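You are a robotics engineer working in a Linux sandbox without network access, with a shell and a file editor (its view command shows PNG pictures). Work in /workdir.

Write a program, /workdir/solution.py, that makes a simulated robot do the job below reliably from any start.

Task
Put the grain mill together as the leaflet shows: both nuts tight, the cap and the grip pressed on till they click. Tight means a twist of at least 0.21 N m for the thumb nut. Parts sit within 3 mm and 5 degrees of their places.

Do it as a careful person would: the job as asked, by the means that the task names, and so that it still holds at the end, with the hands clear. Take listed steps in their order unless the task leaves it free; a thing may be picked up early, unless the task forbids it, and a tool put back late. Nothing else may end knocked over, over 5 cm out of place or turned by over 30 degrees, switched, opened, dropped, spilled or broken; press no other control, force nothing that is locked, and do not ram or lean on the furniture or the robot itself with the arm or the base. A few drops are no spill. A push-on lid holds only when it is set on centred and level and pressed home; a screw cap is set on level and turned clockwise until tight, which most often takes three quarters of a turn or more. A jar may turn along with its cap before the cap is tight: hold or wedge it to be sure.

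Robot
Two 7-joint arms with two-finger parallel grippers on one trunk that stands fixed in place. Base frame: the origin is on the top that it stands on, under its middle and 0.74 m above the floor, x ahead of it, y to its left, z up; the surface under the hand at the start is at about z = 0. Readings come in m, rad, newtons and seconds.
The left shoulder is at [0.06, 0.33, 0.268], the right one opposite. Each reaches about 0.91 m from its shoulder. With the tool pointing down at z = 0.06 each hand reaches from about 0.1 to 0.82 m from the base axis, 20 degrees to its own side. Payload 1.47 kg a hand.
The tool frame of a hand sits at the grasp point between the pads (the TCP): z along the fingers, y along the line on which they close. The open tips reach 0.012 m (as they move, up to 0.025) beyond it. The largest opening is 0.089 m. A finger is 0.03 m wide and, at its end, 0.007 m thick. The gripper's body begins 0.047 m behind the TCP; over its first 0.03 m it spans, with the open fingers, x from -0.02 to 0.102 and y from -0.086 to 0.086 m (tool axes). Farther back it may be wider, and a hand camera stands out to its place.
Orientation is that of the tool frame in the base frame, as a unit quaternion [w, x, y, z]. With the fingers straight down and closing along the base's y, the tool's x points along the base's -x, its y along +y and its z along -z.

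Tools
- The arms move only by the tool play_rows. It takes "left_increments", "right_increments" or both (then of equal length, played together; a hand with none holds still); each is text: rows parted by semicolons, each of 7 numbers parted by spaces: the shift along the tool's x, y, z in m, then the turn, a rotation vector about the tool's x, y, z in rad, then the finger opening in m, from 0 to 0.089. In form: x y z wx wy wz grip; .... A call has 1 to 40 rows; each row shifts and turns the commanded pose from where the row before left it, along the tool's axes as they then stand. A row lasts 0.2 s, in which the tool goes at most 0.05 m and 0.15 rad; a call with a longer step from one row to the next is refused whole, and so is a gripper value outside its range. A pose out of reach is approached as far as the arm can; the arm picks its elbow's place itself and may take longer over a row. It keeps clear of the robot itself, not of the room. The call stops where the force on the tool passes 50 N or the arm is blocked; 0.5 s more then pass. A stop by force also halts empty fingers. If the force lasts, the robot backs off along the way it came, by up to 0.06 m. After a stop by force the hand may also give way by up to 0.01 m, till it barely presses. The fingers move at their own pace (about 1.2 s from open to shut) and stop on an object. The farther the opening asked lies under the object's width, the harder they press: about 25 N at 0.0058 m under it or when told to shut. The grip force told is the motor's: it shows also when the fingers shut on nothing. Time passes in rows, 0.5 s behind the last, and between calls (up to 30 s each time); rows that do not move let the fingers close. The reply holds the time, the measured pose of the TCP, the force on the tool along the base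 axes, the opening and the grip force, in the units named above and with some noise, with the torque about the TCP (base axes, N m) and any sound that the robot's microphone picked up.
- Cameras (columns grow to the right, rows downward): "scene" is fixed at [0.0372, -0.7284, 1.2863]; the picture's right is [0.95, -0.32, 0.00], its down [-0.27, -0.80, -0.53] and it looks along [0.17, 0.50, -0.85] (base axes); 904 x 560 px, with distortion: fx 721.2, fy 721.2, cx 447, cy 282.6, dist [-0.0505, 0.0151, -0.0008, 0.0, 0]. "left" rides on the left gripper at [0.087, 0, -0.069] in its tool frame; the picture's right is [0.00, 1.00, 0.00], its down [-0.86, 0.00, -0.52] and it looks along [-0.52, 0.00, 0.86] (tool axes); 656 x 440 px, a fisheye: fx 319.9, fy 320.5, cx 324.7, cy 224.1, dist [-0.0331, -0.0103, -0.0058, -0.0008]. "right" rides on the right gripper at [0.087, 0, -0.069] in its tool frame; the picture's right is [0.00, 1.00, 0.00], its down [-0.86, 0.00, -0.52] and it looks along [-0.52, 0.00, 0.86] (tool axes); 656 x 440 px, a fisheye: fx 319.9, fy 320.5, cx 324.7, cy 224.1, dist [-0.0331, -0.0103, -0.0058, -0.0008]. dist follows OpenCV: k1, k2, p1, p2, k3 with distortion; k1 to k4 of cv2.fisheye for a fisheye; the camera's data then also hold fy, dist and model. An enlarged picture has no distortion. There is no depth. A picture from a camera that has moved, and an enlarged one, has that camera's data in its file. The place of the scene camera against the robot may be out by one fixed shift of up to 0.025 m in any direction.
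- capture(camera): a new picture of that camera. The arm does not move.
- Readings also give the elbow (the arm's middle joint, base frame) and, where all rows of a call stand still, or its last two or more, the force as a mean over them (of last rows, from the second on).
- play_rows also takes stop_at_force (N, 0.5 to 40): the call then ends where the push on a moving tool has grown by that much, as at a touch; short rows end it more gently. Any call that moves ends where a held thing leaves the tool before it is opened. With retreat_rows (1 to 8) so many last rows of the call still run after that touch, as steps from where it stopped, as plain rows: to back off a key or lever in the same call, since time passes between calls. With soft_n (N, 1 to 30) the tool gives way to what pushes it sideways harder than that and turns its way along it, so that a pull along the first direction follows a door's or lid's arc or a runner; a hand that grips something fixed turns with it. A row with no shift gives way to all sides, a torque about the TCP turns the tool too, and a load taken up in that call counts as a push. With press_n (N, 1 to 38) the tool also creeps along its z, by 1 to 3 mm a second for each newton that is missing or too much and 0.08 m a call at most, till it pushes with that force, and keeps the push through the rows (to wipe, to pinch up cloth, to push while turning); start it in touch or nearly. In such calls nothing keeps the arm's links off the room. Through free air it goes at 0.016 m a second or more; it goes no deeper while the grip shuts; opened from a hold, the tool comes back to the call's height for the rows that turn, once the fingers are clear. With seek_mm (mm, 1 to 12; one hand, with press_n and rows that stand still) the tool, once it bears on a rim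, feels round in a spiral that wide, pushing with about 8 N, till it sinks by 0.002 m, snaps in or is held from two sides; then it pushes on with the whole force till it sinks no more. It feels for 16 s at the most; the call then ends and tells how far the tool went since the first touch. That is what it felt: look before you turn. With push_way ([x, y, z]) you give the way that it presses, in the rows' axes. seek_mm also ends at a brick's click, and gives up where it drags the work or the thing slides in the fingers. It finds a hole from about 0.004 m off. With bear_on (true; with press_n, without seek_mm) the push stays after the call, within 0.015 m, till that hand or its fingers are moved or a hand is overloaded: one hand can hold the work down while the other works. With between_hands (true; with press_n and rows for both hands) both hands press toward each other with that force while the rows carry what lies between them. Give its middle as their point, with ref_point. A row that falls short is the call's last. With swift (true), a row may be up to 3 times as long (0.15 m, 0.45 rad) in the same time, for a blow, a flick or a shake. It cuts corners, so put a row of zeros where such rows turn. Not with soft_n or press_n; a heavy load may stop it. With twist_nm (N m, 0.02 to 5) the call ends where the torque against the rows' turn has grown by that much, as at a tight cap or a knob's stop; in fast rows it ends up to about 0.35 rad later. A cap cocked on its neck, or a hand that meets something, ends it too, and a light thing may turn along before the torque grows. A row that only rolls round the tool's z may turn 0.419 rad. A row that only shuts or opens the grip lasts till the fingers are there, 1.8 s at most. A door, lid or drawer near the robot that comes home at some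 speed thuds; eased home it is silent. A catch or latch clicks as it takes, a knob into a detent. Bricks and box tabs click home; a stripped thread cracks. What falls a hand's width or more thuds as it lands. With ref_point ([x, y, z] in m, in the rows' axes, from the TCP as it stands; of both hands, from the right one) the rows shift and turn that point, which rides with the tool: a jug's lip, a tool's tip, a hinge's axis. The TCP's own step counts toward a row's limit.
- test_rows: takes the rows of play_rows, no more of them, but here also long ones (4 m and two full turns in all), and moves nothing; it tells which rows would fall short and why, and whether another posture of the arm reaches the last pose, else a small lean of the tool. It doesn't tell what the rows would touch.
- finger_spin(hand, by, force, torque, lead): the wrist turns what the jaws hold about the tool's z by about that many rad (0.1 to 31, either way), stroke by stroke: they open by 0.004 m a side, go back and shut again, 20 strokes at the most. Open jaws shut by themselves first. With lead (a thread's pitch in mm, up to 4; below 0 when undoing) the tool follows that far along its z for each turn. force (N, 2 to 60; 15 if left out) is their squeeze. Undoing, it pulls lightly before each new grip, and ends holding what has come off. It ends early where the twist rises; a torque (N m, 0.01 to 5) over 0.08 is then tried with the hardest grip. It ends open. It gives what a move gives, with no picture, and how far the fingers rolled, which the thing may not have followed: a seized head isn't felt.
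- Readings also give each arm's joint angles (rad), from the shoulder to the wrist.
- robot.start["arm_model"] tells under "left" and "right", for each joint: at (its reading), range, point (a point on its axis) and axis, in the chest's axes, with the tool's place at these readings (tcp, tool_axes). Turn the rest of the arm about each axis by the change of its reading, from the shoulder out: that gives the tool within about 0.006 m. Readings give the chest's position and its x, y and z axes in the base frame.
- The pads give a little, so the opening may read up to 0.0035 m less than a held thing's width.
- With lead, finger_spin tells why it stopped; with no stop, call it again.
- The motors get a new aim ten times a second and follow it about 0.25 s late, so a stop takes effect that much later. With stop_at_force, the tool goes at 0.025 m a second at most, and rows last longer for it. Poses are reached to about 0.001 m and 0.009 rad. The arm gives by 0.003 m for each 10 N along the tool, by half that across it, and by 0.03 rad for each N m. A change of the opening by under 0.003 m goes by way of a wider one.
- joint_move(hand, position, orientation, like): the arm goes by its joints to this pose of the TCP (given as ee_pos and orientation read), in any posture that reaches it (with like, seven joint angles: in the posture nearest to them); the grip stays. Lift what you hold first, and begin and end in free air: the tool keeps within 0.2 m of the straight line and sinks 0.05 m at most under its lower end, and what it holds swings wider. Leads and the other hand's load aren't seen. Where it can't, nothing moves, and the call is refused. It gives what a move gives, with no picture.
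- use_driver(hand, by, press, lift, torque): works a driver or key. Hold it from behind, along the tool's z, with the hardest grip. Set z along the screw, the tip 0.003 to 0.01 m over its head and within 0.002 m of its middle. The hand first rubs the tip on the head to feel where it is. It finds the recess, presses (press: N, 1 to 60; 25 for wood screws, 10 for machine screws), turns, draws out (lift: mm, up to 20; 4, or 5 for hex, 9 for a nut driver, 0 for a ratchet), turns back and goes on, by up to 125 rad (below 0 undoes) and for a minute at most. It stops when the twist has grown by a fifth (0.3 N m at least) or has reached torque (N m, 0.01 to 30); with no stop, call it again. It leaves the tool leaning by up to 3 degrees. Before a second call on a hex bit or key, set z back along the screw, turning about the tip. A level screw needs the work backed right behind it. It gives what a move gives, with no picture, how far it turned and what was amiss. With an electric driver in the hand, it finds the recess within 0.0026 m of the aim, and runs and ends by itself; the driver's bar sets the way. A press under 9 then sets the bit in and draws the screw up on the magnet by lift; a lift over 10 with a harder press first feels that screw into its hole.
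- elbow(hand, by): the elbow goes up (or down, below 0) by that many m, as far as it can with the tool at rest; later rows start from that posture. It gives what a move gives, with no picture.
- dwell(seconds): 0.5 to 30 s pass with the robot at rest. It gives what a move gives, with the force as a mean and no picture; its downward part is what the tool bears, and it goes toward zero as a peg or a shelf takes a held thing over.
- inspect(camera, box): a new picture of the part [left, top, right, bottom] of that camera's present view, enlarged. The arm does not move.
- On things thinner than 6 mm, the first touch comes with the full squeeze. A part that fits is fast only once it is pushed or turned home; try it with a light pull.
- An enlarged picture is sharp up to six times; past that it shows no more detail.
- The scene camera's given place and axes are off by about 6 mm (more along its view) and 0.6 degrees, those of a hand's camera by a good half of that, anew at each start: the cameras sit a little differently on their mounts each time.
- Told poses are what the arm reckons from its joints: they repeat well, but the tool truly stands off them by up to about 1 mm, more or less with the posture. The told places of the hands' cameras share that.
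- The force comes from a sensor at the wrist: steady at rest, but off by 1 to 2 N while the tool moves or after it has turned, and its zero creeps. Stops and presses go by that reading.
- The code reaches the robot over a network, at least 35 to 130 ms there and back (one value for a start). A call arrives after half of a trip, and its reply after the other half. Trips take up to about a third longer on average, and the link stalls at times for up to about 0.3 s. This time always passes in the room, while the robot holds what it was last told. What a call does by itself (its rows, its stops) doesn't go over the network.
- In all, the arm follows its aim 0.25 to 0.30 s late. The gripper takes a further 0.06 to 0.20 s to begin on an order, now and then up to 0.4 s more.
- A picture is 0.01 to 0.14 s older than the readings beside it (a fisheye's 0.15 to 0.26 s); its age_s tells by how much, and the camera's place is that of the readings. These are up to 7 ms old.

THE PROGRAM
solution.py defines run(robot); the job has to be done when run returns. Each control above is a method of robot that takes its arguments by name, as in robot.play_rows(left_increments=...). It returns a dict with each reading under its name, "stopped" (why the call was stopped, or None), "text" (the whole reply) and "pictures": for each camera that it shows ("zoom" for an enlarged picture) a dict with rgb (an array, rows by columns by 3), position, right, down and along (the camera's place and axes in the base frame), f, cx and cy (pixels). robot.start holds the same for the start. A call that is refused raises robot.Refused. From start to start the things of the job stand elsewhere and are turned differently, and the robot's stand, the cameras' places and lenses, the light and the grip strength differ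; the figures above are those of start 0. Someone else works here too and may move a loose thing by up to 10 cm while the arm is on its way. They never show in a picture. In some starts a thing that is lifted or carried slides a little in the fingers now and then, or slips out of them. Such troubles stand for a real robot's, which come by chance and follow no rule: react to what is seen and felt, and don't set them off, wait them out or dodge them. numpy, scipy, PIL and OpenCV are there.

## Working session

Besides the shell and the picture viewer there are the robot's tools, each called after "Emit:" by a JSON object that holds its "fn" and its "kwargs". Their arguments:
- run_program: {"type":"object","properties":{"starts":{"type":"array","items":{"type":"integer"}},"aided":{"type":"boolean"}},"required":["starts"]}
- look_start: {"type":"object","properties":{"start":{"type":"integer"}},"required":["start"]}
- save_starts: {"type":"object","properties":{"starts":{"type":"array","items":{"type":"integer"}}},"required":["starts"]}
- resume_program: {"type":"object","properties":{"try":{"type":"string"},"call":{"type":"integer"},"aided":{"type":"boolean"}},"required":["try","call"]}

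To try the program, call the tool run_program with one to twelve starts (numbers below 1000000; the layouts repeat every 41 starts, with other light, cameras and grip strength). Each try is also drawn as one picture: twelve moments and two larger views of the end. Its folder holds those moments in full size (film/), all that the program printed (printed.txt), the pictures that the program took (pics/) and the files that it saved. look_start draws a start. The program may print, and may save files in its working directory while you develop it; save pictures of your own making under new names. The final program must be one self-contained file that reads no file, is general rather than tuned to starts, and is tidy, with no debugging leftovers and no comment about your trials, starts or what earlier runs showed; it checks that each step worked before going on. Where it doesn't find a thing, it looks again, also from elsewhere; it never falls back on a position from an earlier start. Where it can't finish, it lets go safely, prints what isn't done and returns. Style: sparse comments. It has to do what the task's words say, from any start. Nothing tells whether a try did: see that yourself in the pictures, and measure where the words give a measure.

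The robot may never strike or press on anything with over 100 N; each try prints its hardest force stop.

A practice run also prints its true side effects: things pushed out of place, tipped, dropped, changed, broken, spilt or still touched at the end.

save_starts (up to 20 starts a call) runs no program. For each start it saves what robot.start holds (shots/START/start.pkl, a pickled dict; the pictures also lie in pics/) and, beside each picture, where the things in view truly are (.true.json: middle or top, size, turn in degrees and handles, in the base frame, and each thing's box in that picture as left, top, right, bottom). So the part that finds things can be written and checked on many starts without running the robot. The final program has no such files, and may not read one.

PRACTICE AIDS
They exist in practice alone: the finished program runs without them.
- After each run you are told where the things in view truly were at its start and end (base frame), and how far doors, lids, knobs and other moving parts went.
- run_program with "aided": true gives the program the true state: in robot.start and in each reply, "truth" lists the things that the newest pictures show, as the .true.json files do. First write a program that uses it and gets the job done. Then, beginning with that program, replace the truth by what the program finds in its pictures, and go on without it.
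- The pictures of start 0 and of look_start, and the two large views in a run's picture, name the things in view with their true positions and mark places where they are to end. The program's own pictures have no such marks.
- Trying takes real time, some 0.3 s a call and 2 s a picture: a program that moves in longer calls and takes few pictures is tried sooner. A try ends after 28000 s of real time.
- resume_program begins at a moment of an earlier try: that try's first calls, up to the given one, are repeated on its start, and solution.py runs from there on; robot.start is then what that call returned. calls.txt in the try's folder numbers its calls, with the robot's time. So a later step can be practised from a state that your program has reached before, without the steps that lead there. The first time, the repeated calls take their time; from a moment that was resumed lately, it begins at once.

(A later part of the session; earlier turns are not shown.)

```bash
cd /workdir && cat dev/hooks.py dev/main_job.py tmp/stress.py dev/resume.py dev/ed.py; cat tmp/t8.py tmp/t18.py; cat dev/env.py
```

```text
# ================================================================ DEV HOOKS
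import pickle as _pk, traceback as _tb, zlib as _zl, base64 as _b64
np.set_printoptions(precision=2, suppress=True, linewidth=220)
_D = dict(n=0, clock=0, views=[], truth={}, room=None)


def _log(*a):
    with open('log.txt', 'a') as f:
        print(f"[{_D['n']} {_D['clock']:.0f}s]", *a, file=f)


def _p(T):
    return f"({T[0,3]:.2f} {T[1,3]:.2f} {T[2,3]:.2f} h{heading(T):.1f} l{lean(T):.1f})"


def _d(T):
    return f"{T[:3,3]} {rotvec(T)}"


class _Spy:
    def __init__(s, robot):
        s._r, s.start, s.Refused = robot, robot.start, robot.Refused

    def __getattr__(s, name):
        f = getattr(s._r, name)

        def call(**k):
            try:
                r = f(**k)
            except s.Refused as e:
                _log('REFUSED', name, str(e)[:300])
                raise
            _D['n'] += 1
            _D['clock'] = r.get('clock', _D['clock'])
            if r.get('truth'):
                _D['truth'] = r['truth']
            if name == 'test_rows':
                'short' in r['text'] and _log('  test', r['text'][:300])
                return r
            known = ('clock', 'left_', 'right_', 'chest', 'left joints allow', 'right joints allow', 'stops so far', 'hardest press')
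            extra = [l for l in r['text'].split('\n') if not l.startswith(known)]
            if name not in ('inspect', 'capture') and (extra or r['stopped']):
                _log('  .', name, {a: b for a, b in k.items() if 'incr' not in a and a not in ('position', 'orientation', 'like', 'push_way')}, ' | '.join(extra)[:700], *((r[k['hand']+'_ee_pos'], r[k['hand']+'_grip_width'], r[k['hand']+'_ft_torque'], r[k['hand']+'_contact_force'], r['stopped'], ) if name == 'finger_spin' else ()))
            return r
        return call


def _after(owner, name, fn):
    old = getattr(owner, name) if not isinstance(owner, dict) else owner[name]

    def new(*a, **k):
        r = old(*a, **k)
        fn(r, *a, **k)
        return r
    if isinstance(owner, dict):
        owner[name] = new
    else:
        setattr(owner, name, new)


def _state(room):
    return dict(things=[(t.pose, t.fitted) for t in (room.mill, room.rack, *room.parts)], more=[(t.last, t.strayed) for t in room.parts], active=room.arms.index(room.active), corner=room.corner,
                fixtures=[(s.low, s.high, p) for s, p in room.fixtures[3:]],
                arms=[dict(base=a.base, mount=a.mount, cast=a.cast, aim=a.aim, grip=a.grip, hold=a.hold, clamp=a.clamp, trail=list(a.trail), grasp=a.grasp and dict(a.grasp.__dict__), q=a.q, pose=a.pose, width=a.width,
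                           load=room.parts.index(a.load) if a.load else None) for a in room.arms])


def _restore(room, st):
    for t, (p, f) in zip((room.mill, room.rack, *room.parts), st['things']):
        t.pose, t.fitted = p, f
    for t, (l, s) in zip(room.parts, st.get('more', ())):
        t.last, t.strayed = l, s
    room.corner, room.active = st['corner'], room.arms[st.get('active', 0)]
    room.fixtures = room.fixtures[:3] + [(Shape().box(*zip(lo, hi)), p) for lo, hi, p in st['fixtures']]
    for a, d in zip(room.arms, st['arms']):
        a.__dict__.update(d)
        a.grasp = Grasp(**d["grasp"]) if isinstance(d.get("grasp"), dict) else None
        a.load = None if d['load'] is None else room.parts[d['load']]


def _on_view(r, v, picture, arm):
    v.n = _D['n']
    with open('views.pkl', 'ab') as f:
        _pk.dump(dict(n=v.n, side=arm.side, lens={k: x for k, x in picture.items() if k != 'rgb'}, truth=_D['truth'],
                      png=cv2.imencode('.png', picture['rgb'][:, :, ::-1])[1].tobytes(), state=_state(_D['room'])), f)


def _install():
    _after(Room, '__init__', lambda r, room, robot: _D.update(room=room))
    _after(View, '__init__', _on_view)
    _after(Arm, 'swing', lambda r, a, pose, q: _log('  swing', a.side, r, pose[:3, 3].round(), 'q', a.q, 'dq', abs(a.q - q).max().round(2)))
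    _after(Eyes, 'align', lambda r, e, a, views: _log('align', a.side, len(views), _d(inv(MOUNT) @ a.mount), _p(e.room.mill.pose)))
    _after(Eyes, 'examine', lambda r, e, v, part, g: _log('examine', part.name, _p(g), f'{r[0]:.2f}', _p(r[1])))
    _after(Eyes, 'identify', lambda r, e, a, part, g: part.strayed and _log('identify', part.name, f'{r[0]:.2f}', _p(r[1])))
    _after(Part, 'lose', lambda r, part: _log('LOSE', part.name))
    _after(Eyes, 'find_surroundings', lambda r, e, v: _log('room', _p(e.room.mill.pose), e.room.corner, _p(e.room.fixtures[-1][1])))
    M = lambda T: _d(inv(_D['room'].mill.pose) @ T)
    _after(Eyes, 'track', lambda r, e, a, part, *x: _log('track', part.name, _p(part.pose)))
    _after(Eyes, 'judge', lambda r, e, v, part, g, w=1: w == 1.5 and _log('  judge', part.name, f'{r[0]:.2f}', _d(inv(g) @ r[1])))
    _after(Eyes, 'sight_load', lambda r, e, a: _log('sight_load', f'{r:.2f}', _d(a.hold @ a.grasp.pose), 'w', round(a.width, 1)))
    _after(Eyes, 'sight_mill', lambda r, e, a, v: _log('sight_mill', f'{r:.2f}', _d(inv(a.base) @ e.room.mill.pose)))
    _after(Eyes, 'sight_fitted', lambda r, e, part, *a: _log('sight_fitted', part.name, f'{r:.2f}', M(part.pose)))
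    def on_play(r, a, poses, **k):
        _log('  play', a.side, len(poses), {x: y for x, y in k.items() if x != 'push_way'}, r, 'at', a.pose[:3, 3], 'err', a.pose[:3, 3] - poses[-1][:3, 3], rotvec(a.pose @ inv(poses[-1])), 'F', a.force, 'w', round(a.width, 1), *(('T', a.torque, a.reply[a.side + '_gripper_force']) if 'twist_nm' in k else ()),
             *(('part', M(a.pose @ a.hold)) if a.load else ()))
    _after(Arm, 'play', on_play)
    def on_plan(r, j, part, pose):
        _log('PLAN', part.name, r and (r[1].arm.side, round(r[0].width), round(180 - lean(r[0].pose)), round(r[1].cost), round(r[2].cost), round(heading(r[1].leg[-1] @ DOWN)), round(heading(r[2].leg[-1] @ DOWN))))
    _after(Job, 'plan', on_plan)
    old_fit = Job.fit_part
    def fit_part(j, part):
        _log('=====', part.name)
        _pk.dump(_state(j.room), open(f"state_{_D['n']}.pkl", 'wb'))
        return old_fit(j, part)
    Job.fit_part = fit_part
    old_rec = Job.recover
    def recover(j, part, trouble):
        _log('TROUBLE', part.name, repr(trouble), [f.name for f in _tb.extract_tb(trouble.__traceback__) if f.name not in ('new', 'assemble', 'fit_part', '<genexpr>', 'follow')])
        _pk.dump(_state(j.room), open(f"state_{_D['n']}.pkl", 'wb'))
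        return old_rec(j, part, trouble)
    Job.recover = recover


def run(robot):
    _install()
    spy = _Spy(robot)
    resume = globals().get('_RESUME')
    if resume:
        n, start, st = _pk.loads(_zl.decompress(_b64.b64decode(resume)))
        spy.start = dict(start, **{k: v for k, v in robot.start.items() if k != 'pictures'})
        _D['n'] = n
    _pk.dump(dict(spy.start), open('start.pkl', 'wb'))
    job = Job(spy)
    t = time.time()
    try:
        if resume:
            _restore(job.room, st)
        else:
            job.eyes.explore()
        if '_experiment' in globals():
            return _experiment(job, spy)
        job.assemble()
        for arm in job.room.arms:
            job.room.travel(job.room.rest(arm))
    except Exception as e:
        _log(_tb.format_exc())
        print('FAIL', repr(e))
    print('END', round(time.time() - t), sum(p.fitted for p in job.room.parts))

def _experiment(job, robot):
    room = job.room
    rng = np.random.default_rng(int(abs(robot.start['left_ee_pos'][0]) * 1e4))
    dropped, old = set(), Job.pick
    chosen = globals().get('_DROP', range(16))
    def pick(j, part, grasp, stance):
        if part in dropped or room.parts.index(part) not in chosen:
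            return old(j, part, grasp, stance)
        dropped.add(part)
        j.take(part, grasp, stance)
        top, near, hand = stance.leg
        arm = stance.arm
        h = rng.uniform(70, 150)
        arm.move(arm.aim @ inv(hand) @ near, raised(near, hand[2, 3] + h), step=(8, 35))
        _log('DROP', part.name, round(h))
        part.pose = None
        part.lose()
        arm.load, arm.grip = None, min(OPEN, arm.clamp + 5)
        arm.move(top, step=25)
        raise Lost('it slipped out of the fingers')
    Job.pick = pick
    broken = False
    for part in room.parts:
        trouble = None
        for _ in range(6):
            try:
                if trouble:
                    job.recover(part, trouble)
                if part.pose is None:
                    print('NOTFOUND', part.name)
                    broken = True
                    break
                if broken:
                    _log('=====', part.name)
                    job.fetch(part)
                    _log('FETCHED', job.eyes.sight_load(room.active))
                    job.let_go()
                else:
                    job.fit_part(part)
                break
            except Trouble as error:
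                trouble = error
            except Exception as error:
                _log(_tb.format_exc())
                print('CRASH', part.name, repr(error)[:80])
                trouble = Lost('crash')
        else:
            print('GAVEUP', part.name, trouble)
            broken = True
            with contextlib.suppress(Trouble):
                job.let_go()
        if part.pose is None:
            part.pose = shift(-2000, 0, 0)
    room.go(room.rest(room.active))
    print('END', sum(p.fitted for p in room.parts))
# resume.py RUN N [UPTO] -> tmp/resume.py
import sys,pickle,zlib,base64,glob
d=glob.glob(f'/workdir/runs/{sys.argv[1]}')[0]; n=int(sys.argv[2])
start=pickle.load(open(d+'/start.pkl','rb')); start.pop('truth',None)
for p in start['pictures'].values(): p['rgb']=p['rgb']*0
b=base64.b64encode(zlib.compress(pickle.dumps((n,start,pickle.load(open(f'{d}/state_{n}.pkl','rb')))))).decode()
open('/workdir/tmp/resume.py','w').write(f'\n_RESUME = "{b}"\n'+(f'_UPTO={sys.argv[3]}\n' if len(sys.argv)>3 else ''))
def sub(p,*pairs):
    s=open(p).read()
    for a,b in pairs:
        assert s.count(a)==1,(p,a,s.count(a)); s=s.replace(a,b)
    open(p,'w').write(s)
def block(p,a,b,new):
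    s=open(p).read(); i=s.index(a); j=s.index(b,i) if b else len(s); open(p,'w').write(s[:i]+new+s[j:])
exec(open('/workdir/dev/env.py').read())
N=[0]
def sw(self,pose,q): self.pose=self.aim=pose; self.q=q; N[0]+=1; return True
Arm.swing=sw; Arm.reaches=lambda *a: True
def pick(j,part,g,st):
    a=j.room.go(st); a.load,a.hold,a.width,a.grasp=part,inv(g.pose),g.width,g; j.note=f"[{st.arm.side[0]} w{g.width:.0f} t{180-lean(g.pose):.0f} {st.cost:.0f}]"
def down(j,st,g=None):
    g=st.arm.grasp
    a=j.room.go(st); a.load.pose=st.leg[-1]@inv(g.pose); a.load=None; a.width=OPEN
Job.pick=pick; Job.set_down=down
for s in map(int,sys.argv[1:]):
    job=true_job(s); room=job.room; o=[]; t=time.time(); N[0]=0
    for part in room.loose():
        if part is not room.parts[0] and distances(apply(part.pose,part.shape.cloud),[job.drawer_way()],5).min()<0:
            try: job.move_aside(part); o.append('clear '+part.name+job.note)
            except Trouble as e: o.append(f'clear {part.name} FAIL {e}')
    for part in room.parts[:int(os.environ.get('N',16))]:
        if part.pose is not None:
          try:
            r=job.plan(part,part.pose)
            if not r:
                job.make_room(part); o.append(part.name.split()[-1]+job.note); r=job.plan(part,part.pose)
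            if r[1].cost>8 or r[2].cost>12: o.append(f'{part.name} dear {r[1].cost:.0f} {r[2].cost:.0f}')
            pick(job,part,*r[:2]); down(job,r[2],r[0])
            if part is room.parts[0]: o.append(f'tab {cheapest(job.push_stances(part)).cost:.0f} {r[0].width}')
          except Trouble as e:
            o.append(f'{part.name} {part.pose[:2,3]} FAIL {e}')
            for a in room.arms: a.load=None
        part.pose=room.mill.pose@part.seat; part.fitted=True
    print(s,'|'.join(o),round(time.time()-t),N,flush=True)
exec(open('/workdir/dev/env.py').read())
def sw(self,pose,q): self.pose=self.aim=pose; self.q=q; return True
Arm.swing=sw; Arm.reaches=lambda *a: True
def pick(j,part,g,st):
    a=j.room.go(st); a.load,a.hold,a.width,a.grasp=part,inv(g.pose),g.width,g; print(f"[{part.name[-5:]} {st.arm.side[0]} w{g.width:.0f} t{180-lean(st.leg[-1]):.0f} {st.cost:.0f}")
def down(j,st):
    g=st.arm.grasp
    a=j.room.go(st); P=st.leg[-1]@inv(g.pose); print(f" ->l{lean(P):.0f} up{a.load.bottom(P):.1f}]"); a.load.pose=shift(z=-a.load.bottom(P))@P; a.load=None; a.width=OPEN
Job.pick=pick; Job.set_down=down
rec=Rec(sys.argv[1]); job=Job(FakeRobot(0)); job.room,job.eyes=rec.room,rec.eyes; room=rec.room
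_restore(room,pickle.load(open(rec.d+f'/state_{sys.argv[2]}.pkl','rb')))
part=room.parts[int(sys.argv[3])]; t=time.time(); part.pose=shift(z=-part.bottom(part.pose))@part.pose if part.bottom(part.pose)<3.5 else part.pose
def play(a,poses,**k): a.pose=a.aim=poses[-1]; print('play',_p(poses[-1]),k); return True
Arm.play=play
if len(sys.argv)>4: job.drag(part)
print(job.fetch(part).cost,time.time()-t)
import glob, pickle, sys, os, json
for _f in sorted(glob.glob('/workdir/src/*.py')): exec(compile(open(_f).read(),_f,'exec'))
np.set_printoptions(precision=2,suppress=True,linewidth=200)
sys.path.insert(0,'/workdir/tmp'); from tr import truth
class FakeRobot:
    def __init__(s,n): s.start=pickle.load(open(f'/workdir/shots/{n}/start.pkl','rb'))
exec(open('/workdir/dev/hooks.py').read())
class Rec:
    """A recorded run: rec.view(n) restores the room's state at picture n."""
    def __init__(s,d):
        s.d=d=glob.glob(f'/workdir/runs/{d}')[0]; s.v={}
        f=open(d+'/views.pkl','rb')
        while True:
            try: r=pickle.load(f); s.v[r['n']]=r
            except Exception: break
        rb=FakeRobot(0); rb.start=pickle.load(open(d+'/start.pkl','rb')); s.room=Room(rb); s.eyes=Eyes(s.room)
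    def view(s,n):
        r=s.v[n]; _restore(s.room,r['state']); a=s.room.arms[r['side']=='right']
        v=View(dict(r['lens'],rgb=cv2.imdecode(np.frombuffer(r['png'],np.uint8),1)[:,:,::-1]),a); v.n=n; return v
def draw(v,*items,label=''):
    im=v.lens['rgb'][:,:,::-1].copy()
    for (shape,pose,*b),c in zip(items,itertools.cycle([(0,255,0),(255,0,255),(255,255,0)])):
        for p in v.pixels(apply(pose,v.edges(shape,pose,*b)[0])): cv2.circle(im,tuple((p*16).astype(int).tolist()),20,c,-1,cv2.LINE_AA,4)
    cv2.putText(im,f'{v.n} {label}',(4,22),0,0.8,(0,255,255),2); return im
def sheet_of(ims,cols=4,size=400,out='/workdir/tmp/a.png'):
    ims=[cv2.resize(i,None,fx=size/max(i.shape),fy=size/max(i.shape),interpolation=cv2.INTER_AREA) for i in ims]
    H=max(i.shape[0] for i in ims); ims=[np.pad(i,((0,H-i.shape[0]),(0,size-i.shape[1]),(0,0))) for i in ims]
    while len(ims)%cols: ims.append(ims[0]*0)
    cv2.imwrite(out,np.vstack([np.hstack(ims[i:i+cols]) for i in range(0,len(ims),cols)]))
def true_job(s):
    rb=FakeRobot(s); job=Job(rb); room=job.room; job.eyes.find_mill(); T=truth(s); room.mill.pose=shift(2,1)@room.mill.pose
    for a in room.arms: a.base=room.mill.pose
    br=[t for t in T if t['name']=='bridge bar'][0]
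    job.eyes.settle(room.rack,shift(br['centre'][0]*1000,br['centre'][1]*1000)@turn(z=br['yaw'])@shift(0,-60))
    for t in T:
        p=[p for p in room.parts if p.name==t['name'] and p.pose is None]
        if p:
            p=p[0]; P=turn(z=t['yaw'])@turn(y=t['tilt']); c=np.multiply(t['centre'],1000)-apply(P,p.shape.middle); p.pose=shift(*c[:2],-apply(P,p.shape.hull)[:,2].min())@P
    return job
def top(room,label='',extra=()):
    im=np.full((600,800,3),235,np.uint8); px=lambda P:np.c_[400-P[:,1]*0.62,520-P[:,0]*0.62].round().astype(np.int32)
    items=[(s,p,'',(150,150,150)) for s,p in room.fixtures]+[(t.shape,t.pose,t.name.split()[-1] if 'stone' not in t.name[-5:] else t.name.split()[0],(200,120,40)) for t in (room.mill,room.rack,*room.parts) if t.pose is not None]+[(s,p,'',(0,0,255)) for s,p in extra]
    for s,p,n,c in items:
        for f in s.facets: cv2.polylines(im,[px(apply(p,f))],True,c,1)
    for s,p,n,c in items: cv2.putText(im,n,tuple(px(p[None,:3,3])[0].tolist()),0,0.6,(0,0,0),2)
    cv2.putText(im,label,(5,30),0,1,(0,0,200),2); return im
```

```bash
cd /workdir && cat dev/show.py dev/see.py dev/many.py dev/stats.py dev/drops.py tmp/t15.py; for s in 0 5 7 8 10 14; do echo == $s; grep -E 'TROUBLE|REFUSED|leant|GIVE|NOTFOUND' runs/019_start$s/log.txt | cut -c1-150 | grep -v 'slipped out' ; done
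```

```text
# show.py RUN from to [grep-v pattern]
import sys,glob,re
d=glob.glob(f'/workdir/runs/{sys.argv[1]}')[0]; a,b=int(sys.argv[2]),int(sys.argv[3]); skip=sys.argv[4] if len(sys.argv)>4 else 'swing|examine'
n=0
for l in open(d+'/log.txt'):
    m=re.match(r'\[(\d+) (\d+)s\] *',l)
    if m: n=int(m[1]); l=f'{n} '+l[m.end():]
    if a<=n<=b and not re.search(skip,l):
        l=re.sub(r'-?\d+\.\d\d(?!\d)',lambda m:m[0] if abs(float(m[0]))<1 and 'play' not in l else f'{float(m[0]):.1f}',l)
        l=re.sub(r' +',' ',l).replace('[ ','[').replace(' ]',']').replace("'stop_at_force'",'saf').replace('np.float64','').replace('-0.0 ','0 ').replace('0.','.') if 0 else re.sub(r' +',' ',l).replace('[ ','[').replace(' ]',']').replace("'stop_at_force'",'saf').replace('np.float64','')
        l=l.replace('the force on the tool changed by as much as was asked; the commanded pose now lies on the row\'s line, as far along as the tool got','force')
        if 'part' in l: l=re.sub(r' at \[[^\]]*\]','',l)
        l=re.sub(r'(err \[[^\]]*\]) \[[^\]]*\]',r'\1',l)
        print(l.rstrip()[:700])
# see.py RUN size cols n1 n2 ... : recorded views with the model (state at the next picture) drawn in
exec(open('/workdir/dev/env.py').read())
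os.system("rm -f /workdir/tmp/a.png"); ims=[]; size,cols=int(sys.argv[1]),int(sys.argv[2])
for a in sys.argv[3:]:
    if '_' in a: r=Rec(a); continue
    plain=a.endswith('p'); v=r.view(min(r.v,key=lambda n:abs(n+0.1-int(a.rstrip('p'))))); room=r.room
    items=[] if plain else [*v.load,*[(t.shape,t.pose,room.obstacles(t)) for t in (room.mill,*room.parts) if t.pose is not None and t is not v.arm.load]]
    ims.append(draw(v,*items))
sheet_of(ims,cols,size)
# many.py size cols run:n[:partindex|w] ...   last view at or before n (w: last wide view)
exec(open('/workdir/dev/env.py').read())
ims=[];cur=None
for a in sys.argv[3:]:
    r,n,*k=a.split(':')
    if cur!=r: rec=None; rec=Rec(r); cur=r
    ns=[m for m in rec.v if m<=int(n) and (k!=['w'] or rec.v[m]['lens'].get('model')=='fisheye')]
    v=rec.view(max(ns)); items=[]
    if k and k!=['w']:
        p=rec.room.parts[int(k[0])]
        if p.pose is not None: items=[(p.shape,p.pose)]
    ims.append(draw(v,*items,label=r[-7:]))
sheet_of(ims,int(sys.argv[2]),int(sys.argv[1]))
import sys,glob,re,numpy as np
for d in sorted(glob.glob(f'/workdir/runs/{sys.argv[1]}')):
    part=''; o=[]; last=None
    for l in open(d+'/log.txt'):
        if '=====' in l: part=l.split('=====')[1].split(); part=part[0] if part[-1] in('stone','bar') else part[-1]
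        m=re.match(r'\[(\d+) .*sight_load (\S+) \[(.*?)\] \[(.*?)\]',l)
        if m:
            s=float(m[2]); v=np.array(m[3].split(),float); w=np.array(m[4].split(),float)
            if (s<0.55 or abs(v).max()>2.2 or abs(w).max()>2.5) and (last is None or abs(np.r_[v,w]-last).max()>1): o.append(f'{m[1]} {part} {s} {v.round(1).tolist()} {w.round(1).tolist()}'.replace(', ',' ')); last=np.r_[v,w]
        m=re.match(r"\[(\d+) .*play \w+ \d+ \{'press_n': (8|4)[,}]",l)
        if m: o.append(f'{m[1]}:{part}-{"seek" if m[2]=="8" else "wig"}')
        m=re.match(r"\[(\d+) .*heard: (.*)",l)
        if m and 'snap' not in m[2]: o.append(f'{m[1]}:{part}-{m[2][:12]}')
        m=re.match(r"\[(\d+) .*sight_(fitted|mill) (\D*)(\S+) \[",l)
        if m and float(m[4])<0.5 and m[3]!='spindle ': o.append(f'{m[1]}:{m[2]} {m[3]}{m[4]}')
    print(d.split('/')[-1],'|'.join(o))
import sys,glob,re
for d in sorted(glob.glob(f'/workdir/runs/{sys.argv[1]}')):
    o=[];last=None
    for l in open(d+'/log.txt'):
        m=re.match(r'\[(\d+) \S+ (DROP|TROUBLE) (.*)',l)
        if not m: continue
        if m[2]=='DROP': o.append([f'{m[1]} {m[3]}']); skip=True; continue
        t=re.search(r"\('(.*?)'\)",m[3])[1]
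        if o and skip: skip=False; continue
        if not o: o.append(['']); skip=False
        o[-1].append(f"{m[1]}:{' '.join(t.split()[-3:])}")
    print(d[-7:]); [print('  ',' '.join(x)) for x in o if len(x)>1]
exec(open('/workdir/dev/env.py').read())
def sw(self,pose,q): self.pose=self.aim=pose; self.q=q; return True
Arm.swing=sw; Arm.reaches=lambda *a: True
def pick(j,part,g,st):
    a=j.room.go(st); a.load,a.hold,a.width,a.grasp=part,inv(g.pose),g.width,g; j.note+=f"[{part.name[-5:]} {st.arm.side[0]} w{g.width:.0f} t{180-lean(st.leg[-1]):.0f} {st.cost:.0f}"
def down(j,st):
    g=st.arm.grasp
    a=j.room.go(st); P=st.leg[-1]@inv(g.pose); j.note+=f" ->l{lean(P):.0f} up{a.load.bottom(P):.1f}]"; a.load.pose=shift(z=-a.load.bottom(P))@P; a.load=None; a.width=OPEN
Job.pick=pick; Job.set_down=down
rng=np.random.default_rng(int(sys.argv[1]))
job=true_job(int(sys.argv[1])); room=job.room
for i,part in enumerate(room.parts):
    for k,rest in enumerate(part.rests):
        if k==0 and part.name not in RACK_PLACES or i in (9,12) or (k==0 and part.name=='spindle'): continue
        if len(sys.argv)>2 and str(i) not in sys.argv[2:]: continue
        while True:
            x,y=rng.uniform((150,-400),(520,400))
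            P=part.lying(x,y,rng.uniform(0,360),rest)
            if distances(apply(P,part.shape.cloud),room.obstacles(part),99).min()>20: break
        part.pose=P; job.note=''; t=time.time()
        try: g=job.fetch(part); r=f'ok {g.cost:.0f}'
        except Trouble as e: r='FAIL '+str(e)
        for a in room.arms: a.load=None; a.width=OPEN
        print(part.name,k,P[:2,3].round(),job.note,r,round(time.time()-t),flush=True)
    part.pose=room.mill.pose@part.seat; part.fitted=True
== 0
[164 274s] TROUBLE bearing bush Lost('it is no longer where it was') ['_experiment', 'fetch', 'pick', 'pick', 'take', 'track']
[176 289s] TROUBLE bearing bush Lost('it is no longer where it was') ['_experiment', 'fetch', 'pick', 'pick', 'take', 'track']
[188 302s] TROUBLE bearing bush Lost('it is no longer where it was') ['_experiment', 'fetch', 'pick', 'pick', 'take', 'track']
[200 315s] TROUBLE bearing bush Lost('it is no longer where it was') ['_experiment', 'fetch', 'pick', 'pick', 'take', 'track']
[623 1097s] TROUBLE pillar Lost('it is no longer where it was') ['_experiment', 'fetch', 'make_room', 'move_aside', 'pick', 'pick', 'take', 'track']
[634 1118s] TROUBLE pillar Lost('it is no longer where it was') ['_experiment', 'fetch', 'make_room', 'move_aside', 'pick', 'pick', 'take', 'track']
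[645 1140s] TROUBLE pillar Lost('it is no longer where it was') ['_experiment', 'fetch', 'make_room', 'move_aside', 'pick', 'pick', 'take', 'track']
[656 1162s] TROUBLE pillar Trouble('it has been turned') ['_experiment', 'fetch', 'make_room', 'move_aside', 'pick', 'pick', 'take']
[665 1181s] TROUBLE pillar Lost('it is no longer where it was') ['_experiment', 'fetch', 'make_room', 'move_aside', 'pick', 'pick', 'take', 'track']
[696 1239s] TROUBLE pillar Lost('it is no longer where it was') ['_experiment', 'fetch', 'make_room', 'move_aside', 'pick', 'pick', 'take', 'track']
[722 1304s] TROUBLE pillar Lost('the fingers did not close on it') ['_experiment', 'fetch', 'make_room', 'move_aside', 'pick', 'pick', 'take']
[733 1325s] TROUBLE pillar Trouble('the hand cannot get at it') ['_experiment', 'fetch', 'make_room', 'move_aside', 'pick', 'pick', 'take']
[742 1345s] TROUBLE pillar Lost('it is no longer where it was') ['_experiment', 'fetch', 'make_room', 'move_aside', 'pick', 'pick', 'take', 'track']
[759 1381s] TROUBLE pillar Lost('the fingers did not close on it') ['_experiment', 'fetch', 'make_room', 'move_aside', 'pick', 'pick', 'take']
[1040 1936s] TROUBLE crank grip Trouble('the hand cannot get there') ['_experiment', 'fetch', 'make_room', 'move_aside', 'pick', 'pick', 'take', 'go']
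== 5
[641 1050s]   . play_rows {} the left forearm leant on something, up to 23 N | stopped in row 7 (left hand): the arm was blocked (forearm on something
[641 1050s] TROUBLE stone case Trouble('the left arm was held up') ['_experiment', 'fetch', 'pick', 'pick', 'take', 'move', 'play']
[642 1051s]   . play_rows {} the left forearm leant on something, up to 6 N
[647 1059s]   . play_rows {} the left forearm leant on something, up to 33 N | stopped in row 7 (left hand): the arm was blocked (forearm on something
[647 1059s] TROUBLE stone case Trouble('the left arm was held up') ['_experiment', 'fetch', 'pick', 'pick', 'take', 'move', 'play']
[655 1070s]   . play_rows {'stop_at_force': 6} the left forearm leant on something, up to 33 N | stopped in row 3 (left hand): the arm was blocked (fo
[655 1070s] TROUBLE stone case Lost('the fingers met something on their way to it') ['_experiment', 'fetch', 'pick', 'pick', 'take']
[899 1510s] REFUSED joint_move it found no way there; nothing moved
[997 1732s] TROUBLE crank Lost('the fingers did not close on it') ['_experiment', 'fetch', 'make_room', 'move_aside', 'pick', 'pick', 'take']
[1013 1762s] TROUBLE crank Trouble('the left arm was held up') ['_experiment', 'fetch', 'make_room', 'move_aside', 'pick', 'pick', 'take', 'set_grip',
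[1024 1781s] TROUBLE crank Lost('the fingers did not close on it') ['_experiment', 'fetch', 'make_room', 'move_aside', 'pick', 'pick', 'take']
[1040 1805s] TROUBLE crank Lost('the fingers did not close on it') ['_experiment', 'fetch', 'make_room', 'move_aside', 'pick', 'pick', 'take']
== 7
[252 442s] TROUBLE bearing bush Lost('the fingers did not close on it') ['_experiment', 'fetch', 'pick', 'pick', 'take']
[562 930s] TROUBLE stone case Trouble('the hand cannot get there') ['_experiment', 'fetch', 'pick', 'pick', 'take', 'go']
[565 931s] TROUBLE stone case Trouble('the hand cannot get there') ['_experiment', 'fetch', 'pick', 'pick', 'take', 'go']
[568 933s] TROUBLE stone case Trouble('the hand cannot get there') ['_experiment', 'fetch', 'pick', 'pick', 'take', 'go']
[571 935s] TROUBLE stone case Trouble('the hand cannot get there') ['_experiment', 'fetch', 'pick', 'pick', 'take', 'go']
[1012 1793s] TROUBLE spindle cap Trouble('the hand cannot get at it') ['_experiment', 'fetch', 'pick', 'pick', 'take']
== 8
[134 237s] TROUBLE meal drawer Lost('it is no longer where it was') ['_experiment', 'fit_drawer', 'fetch', 'pick', 'take', 'track']
[348 598s] TROUBLE spindle Trouble('it has been turned') ['_experiment', 'fetch', 'pick', 'pick', 'take']
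[357 611s] TROUBLE spindle Lost('the fingers did not close on it') ['_experiment', 'fetch', 'pick', 'pick', 'take']
[629 995s] TROUBLE spindle Lost('it is no longer where it was') ['_experiment', 'fetch', 'pick', 'pick', 'take', 'track']
[772 1198s] TROUBLE spindle Lost('the fingers did not close on it') ['_experiment', 'fetch', 'pick', 'pick', 'take']
[934 1461s] TROUBLE feed worm Lost('the fingers met something on their way to it') ['_experiment', 'fetch', 'make_room', 'move_aside', 'pick', 'pick',
[1241 2002s] TROUBLE pillar Trouble('no free way to it') ['_experiment', 'fetch', 'make_room', 'drag', 'cheapest']
[1243 2006s] TROUBLE pillar Trouble('no free way to it') ['_experiment', 'fetch', 'make_room', 'drag', 'cheapest']
[1581 2704s] TROUBLE crank grip Lost('the fingers met something on their way to it') ['_experiment', 'fetch', 'make_room', 'move_aside', 'pick', 'pick
== 10
[204 336s] TROUBLE bearing bush Lost('it is no longer where it was') ['_experiment', 'fetch', 'pick', 'pick', 'take', 'track']
[1098 2040s] TROUBLE spindle cap Lost('it is no longer where it was') ['_experiment', 'fetch', 'make_room', 'move_aside', 'pick', 'pick', 'take', 'tra
[1147 2134s] TROUBLE spindle cap Lost('it is no longer where it was') ['_experiment', 'fetch', 'make_room', 'move_aside', 'pick', 'pick', 'take', 'tra
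[1209 2255s] TROUBLE crank grip Lost('it is no longer where it was') ['_experiment', 'fetch', 'make_room', 'move_aside', 'pick', 'pick', 'take', 'trac
[1239 2329s] TROUBLE crank grip Lost('it lies where no hand can take it') ['_experiment', 'fetch', 'make_room', 'drag']
[1252 2355s] TROUBLE crank grip Lost('it lies where no hand can take it') ['_experiment', 'fetch', 'make_room', 'drag']
[1265 2381s] TROUBLE crank grip Lost('it lies where no hand can take it') ['_experiment', 'fetch', 'make_room', 'drag']
== 14
[243 451s]   . play_rows {} the left forearm leant on something, up to 112 N | stopped in row 1 (left hand): the arm was blocked (forearm on something
[243 451s] TROUBLE bearing bush Trouble('the left arm was held up') ['_experiment', 'fetch', 'make_room', 'move_aside', 'pick', 'pick', 'take', 'move'
[250 463s]   . play_rows {} the left forearm leant on something, up to 117 N | stopped in row 1 (left hand): the arm was blocked (forearm on something
[250 463s] TROUBLE bearing bush Trouble('the left arm was held up') ['_experiment', 'fetch', 'make_room', 'move_aside', 'pick', 'pick', 'take', 'move'
[256 474s]   . play_rows {} the left forearm leant on something, up to 109 N | stopped in row 1 (left hand): the arm was blocked (forearm on something
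[256 474s] TROUBLE bearing bush Trouble('the left arm was held up') ['_experiment', 'fetch', 'make_room', 'move_aside', 'pick', 'pick', 'take', 'move'
[258 476s]   . play_rows {} the left forearm leant on something, up to 8 N
[259 477s]   . play_rows {} the left forearm leant on something, up to 11 N
[263 484s]   . play_rows {} the left forearm leant on something, up to 103 N | stopped in row 1 (left hand): the arm was blocked (forearm on something
[266 505s]   . joint_move {'hand': 'left'} the left forearm leant on something, up to 24 N
[946 1820s] TROUBLE crank Trouble('the hand cannot get at it') ['_experiment', 'fetch', 'make_room', 'move_aside', 'pick', 'pick', 'take']
[955 1838s] TROUBLE crank Lost('the fingers did not close on it') ['_experiment', 'fetch', 'make_room', 'move_aside', 'pick', 'pick', 'take']
[964 1854s] TROUBLE crank Trouble('the hand cannot get at it') ['_experiment', 'fetch', 'make_room', 'move_aside', 'pick', 'pick', 'take']
[973 1872s] TROUBLE crank Lost('the fingers did not close on it') ['_experiment', 'fetch', 'make_room', 'move_aside', 'pick', 'pick', 'take']
```

```bash
cd /workdir && python dev/show.py 019_start5 632 657 'examine|judge' | cut -c1-330; python dev/show.py 019_start7 556 566 'examine|judge' | cut -c1-400
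```

```text
633 identify stone case 0.76 (374.9 285.0 0.42 h86.2 l0.5)
634 identify stone case 0.77 (374.9 285.0 0.46 h86.2 l0.5)
635 swing left True [375. 285. 273.] q [0.14 -0.55 -0. 2.4 0. 1.3 0.14] dq 0.0
636 identify stone case 0.75 (375.3 284.8 0.33 h86.2 l0.4)
636 ===== stone case
636 PLAN stone case ('left', 76, 35, 12, 2, -4, 0)
637 swing left True [520. 347. 499.] q [-0.34 -0.71 0.2 2.5 -1.2 0.14 -0.34] dq 0.01
638 swing left True [340. 287. 301.] q [-0.87 -0.89 0.42 2.5 -2.4 -1.0 -0.83] dq 0.03
640 track stone case (374.4 285.0 0.38 h-93.9 l0.4)
641 . play_rows {} the left forearm leant on something, up to 23 N | stopped in row 7 (left hand): the arm was blocked (forearm on something outside); the commanded pose is now the measured one
641 TROUBLE stone case Trouble('the left arm was held up') ['_experiment', 'fetch', 'pick', 'pick', 'take', 'move', 'play']
642 . play_rows {} the left forearm leant on something, up to 6 N
642 play left 1 {} True at [337.2 288.5 77.7] err [-0.8 0.8 0.2] F [-0.1 -0.7 0.2] w 88.4
643 play left 9 {} True at [337.3 287.8 300.8] err [-2.5 0.4 0.2] F [-0.1 -1.3 0.1] w 88.4
644 play left 1 {} True at [337.5 287.8 300.7] err [-1.0 0.4 0.1] F [-0.4 -1.2 -0.1] w 88.4
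644 ===== stone case
644 PLAN stone case ('left', 76, 35, 13, 2, -4, 0)
646 track stone case (374.2 284.5 0.38 h-93.9 l0.4)
647 . play_rows {} the left forearm leant on something, up to 33 N | stopped in row 7 (left hand): the arm was blocked (forearm on something outside); the commanded pose is now the measured one
647 TROUBLE stone case Trouble('the left arm was held up') ['_experiment', 'fetch', 'pick', 'pick', 'take', 'move', 'play']
648 play left 1 {} True at [336.1 288.6 78.2] err [-1.1 1.1 -0.1] F [-0.3 -0.8 0.] w 88.4
649 play left 9 {} True at [337.5 289.6 300.4] err [-1.0 2.2 -0.2] F [-0.3 -0.6 -0.5] w 88.4
650 play left 1 {} True at [337.6 289.7 300.4] err [-0.9 1.1 -0.2] F [-0.4 -0.5 -0.4] w 88.4
650 ===== stone case
650 PLAN stone case ('left', 76, 35, 13, 2, -4, 0)
652 track stone case (374.2 285.1 0.29 h-93.9 l0.3)
653 play left 7 {} True at [336.7 287.8 76.8] err [-1.2 0.1 -0.4] F [-0.5 -1.2 0.3] w 88.4
654 track stone case (367.5 285.6 0.43 h-94.0 l0.3)
655 . play_rows {saf: 6} the left forearm leant on something, up to 33 N | stopped in row 3 (left hand): the arm was blocked (forearm on something outside); the commanded pose is now the measured one
655 play left 13 {saf: 6} False at [337.7 289. 73.8] err [-19.6 2.5 33.1] F [0.1 0.3 -0.2] w 88.4
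655 TROUBLE stone case Lost('the fingers met something on their way to it') ['_experiment', 'fetch', 'pick', 'pick', 'take']
656 play left 1 {} True at [337.7 288.9 73.8] err [-0.9 0.8 -0.9] F [0.1 0.2 -0.1] w 88.4
657 play left 10 {} True at [338.2 291.2 299.2] err [-0.3 2.5 -1.4] F [-0.1 0.4 0.1] w 88.4
557 identify stone case 0.73 (359.2 451.7 0.28 h84.3 l0.4)
558 identify stone case 0.20 (343.7 451.9 0.29 h96.9 l0.4)
559 swing left True [359. 452. 273.] q [-0.39 -0.53 0. 2.4 0. 1.3 -0.39] dq 0.0
560 identify stone case 0.75 (359.2 451.9 0.25 h84.3 l0.4)
560 ===== stone case
560 PLAN stone case ('left', 76, 35, 10, 1, -6, -180)
561 swing left True [324. 456. 301.] q [-0.89 -1.1 0.09 2.8 0.62 1.1 2.0] dq 0.01
562 test left hand would fall short: row 7 (row 7: the arm would meet the robot's body; short by 0.019 m and 0.0 rad; another posture of the arm reaches the last pose)
562 TROUBLE stone case Trouble('the hand cannot get there') ['_experiment', 'fetch', 'pick', 'pick', 'take', 'go']
563 play left 1 {} True at [324. 455.8 300.6] err [0.2 0.2 0.1] F [0. -0.1 0.7] w 88.4
564 play left 1 {} True at [324. 455.8 300.6] err [0.2 0.2 0.1] F [-0.1 -0.1 0.7] w 88.4
564 ===== stone case
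564 PLAN stone case ('left', 76, 35, 18, 1, -6, -180)
565 test left hand would fall short: row 7 (row 7: the arm would meet the robot's body; short by 0.019 m and 0.0 rad; another posture of the arm reaches the last pose)
565 TROUBLE stone case Trouble('the hand cannot get there') ['_experiment', 'fetch', 'pick', 'pick', 'take', 'go']
566 play left 1 {} True at [324. 455.8 300.6] err [0.2 0.2 0.1] F [0. -0.1 0.8] w 88.4
```

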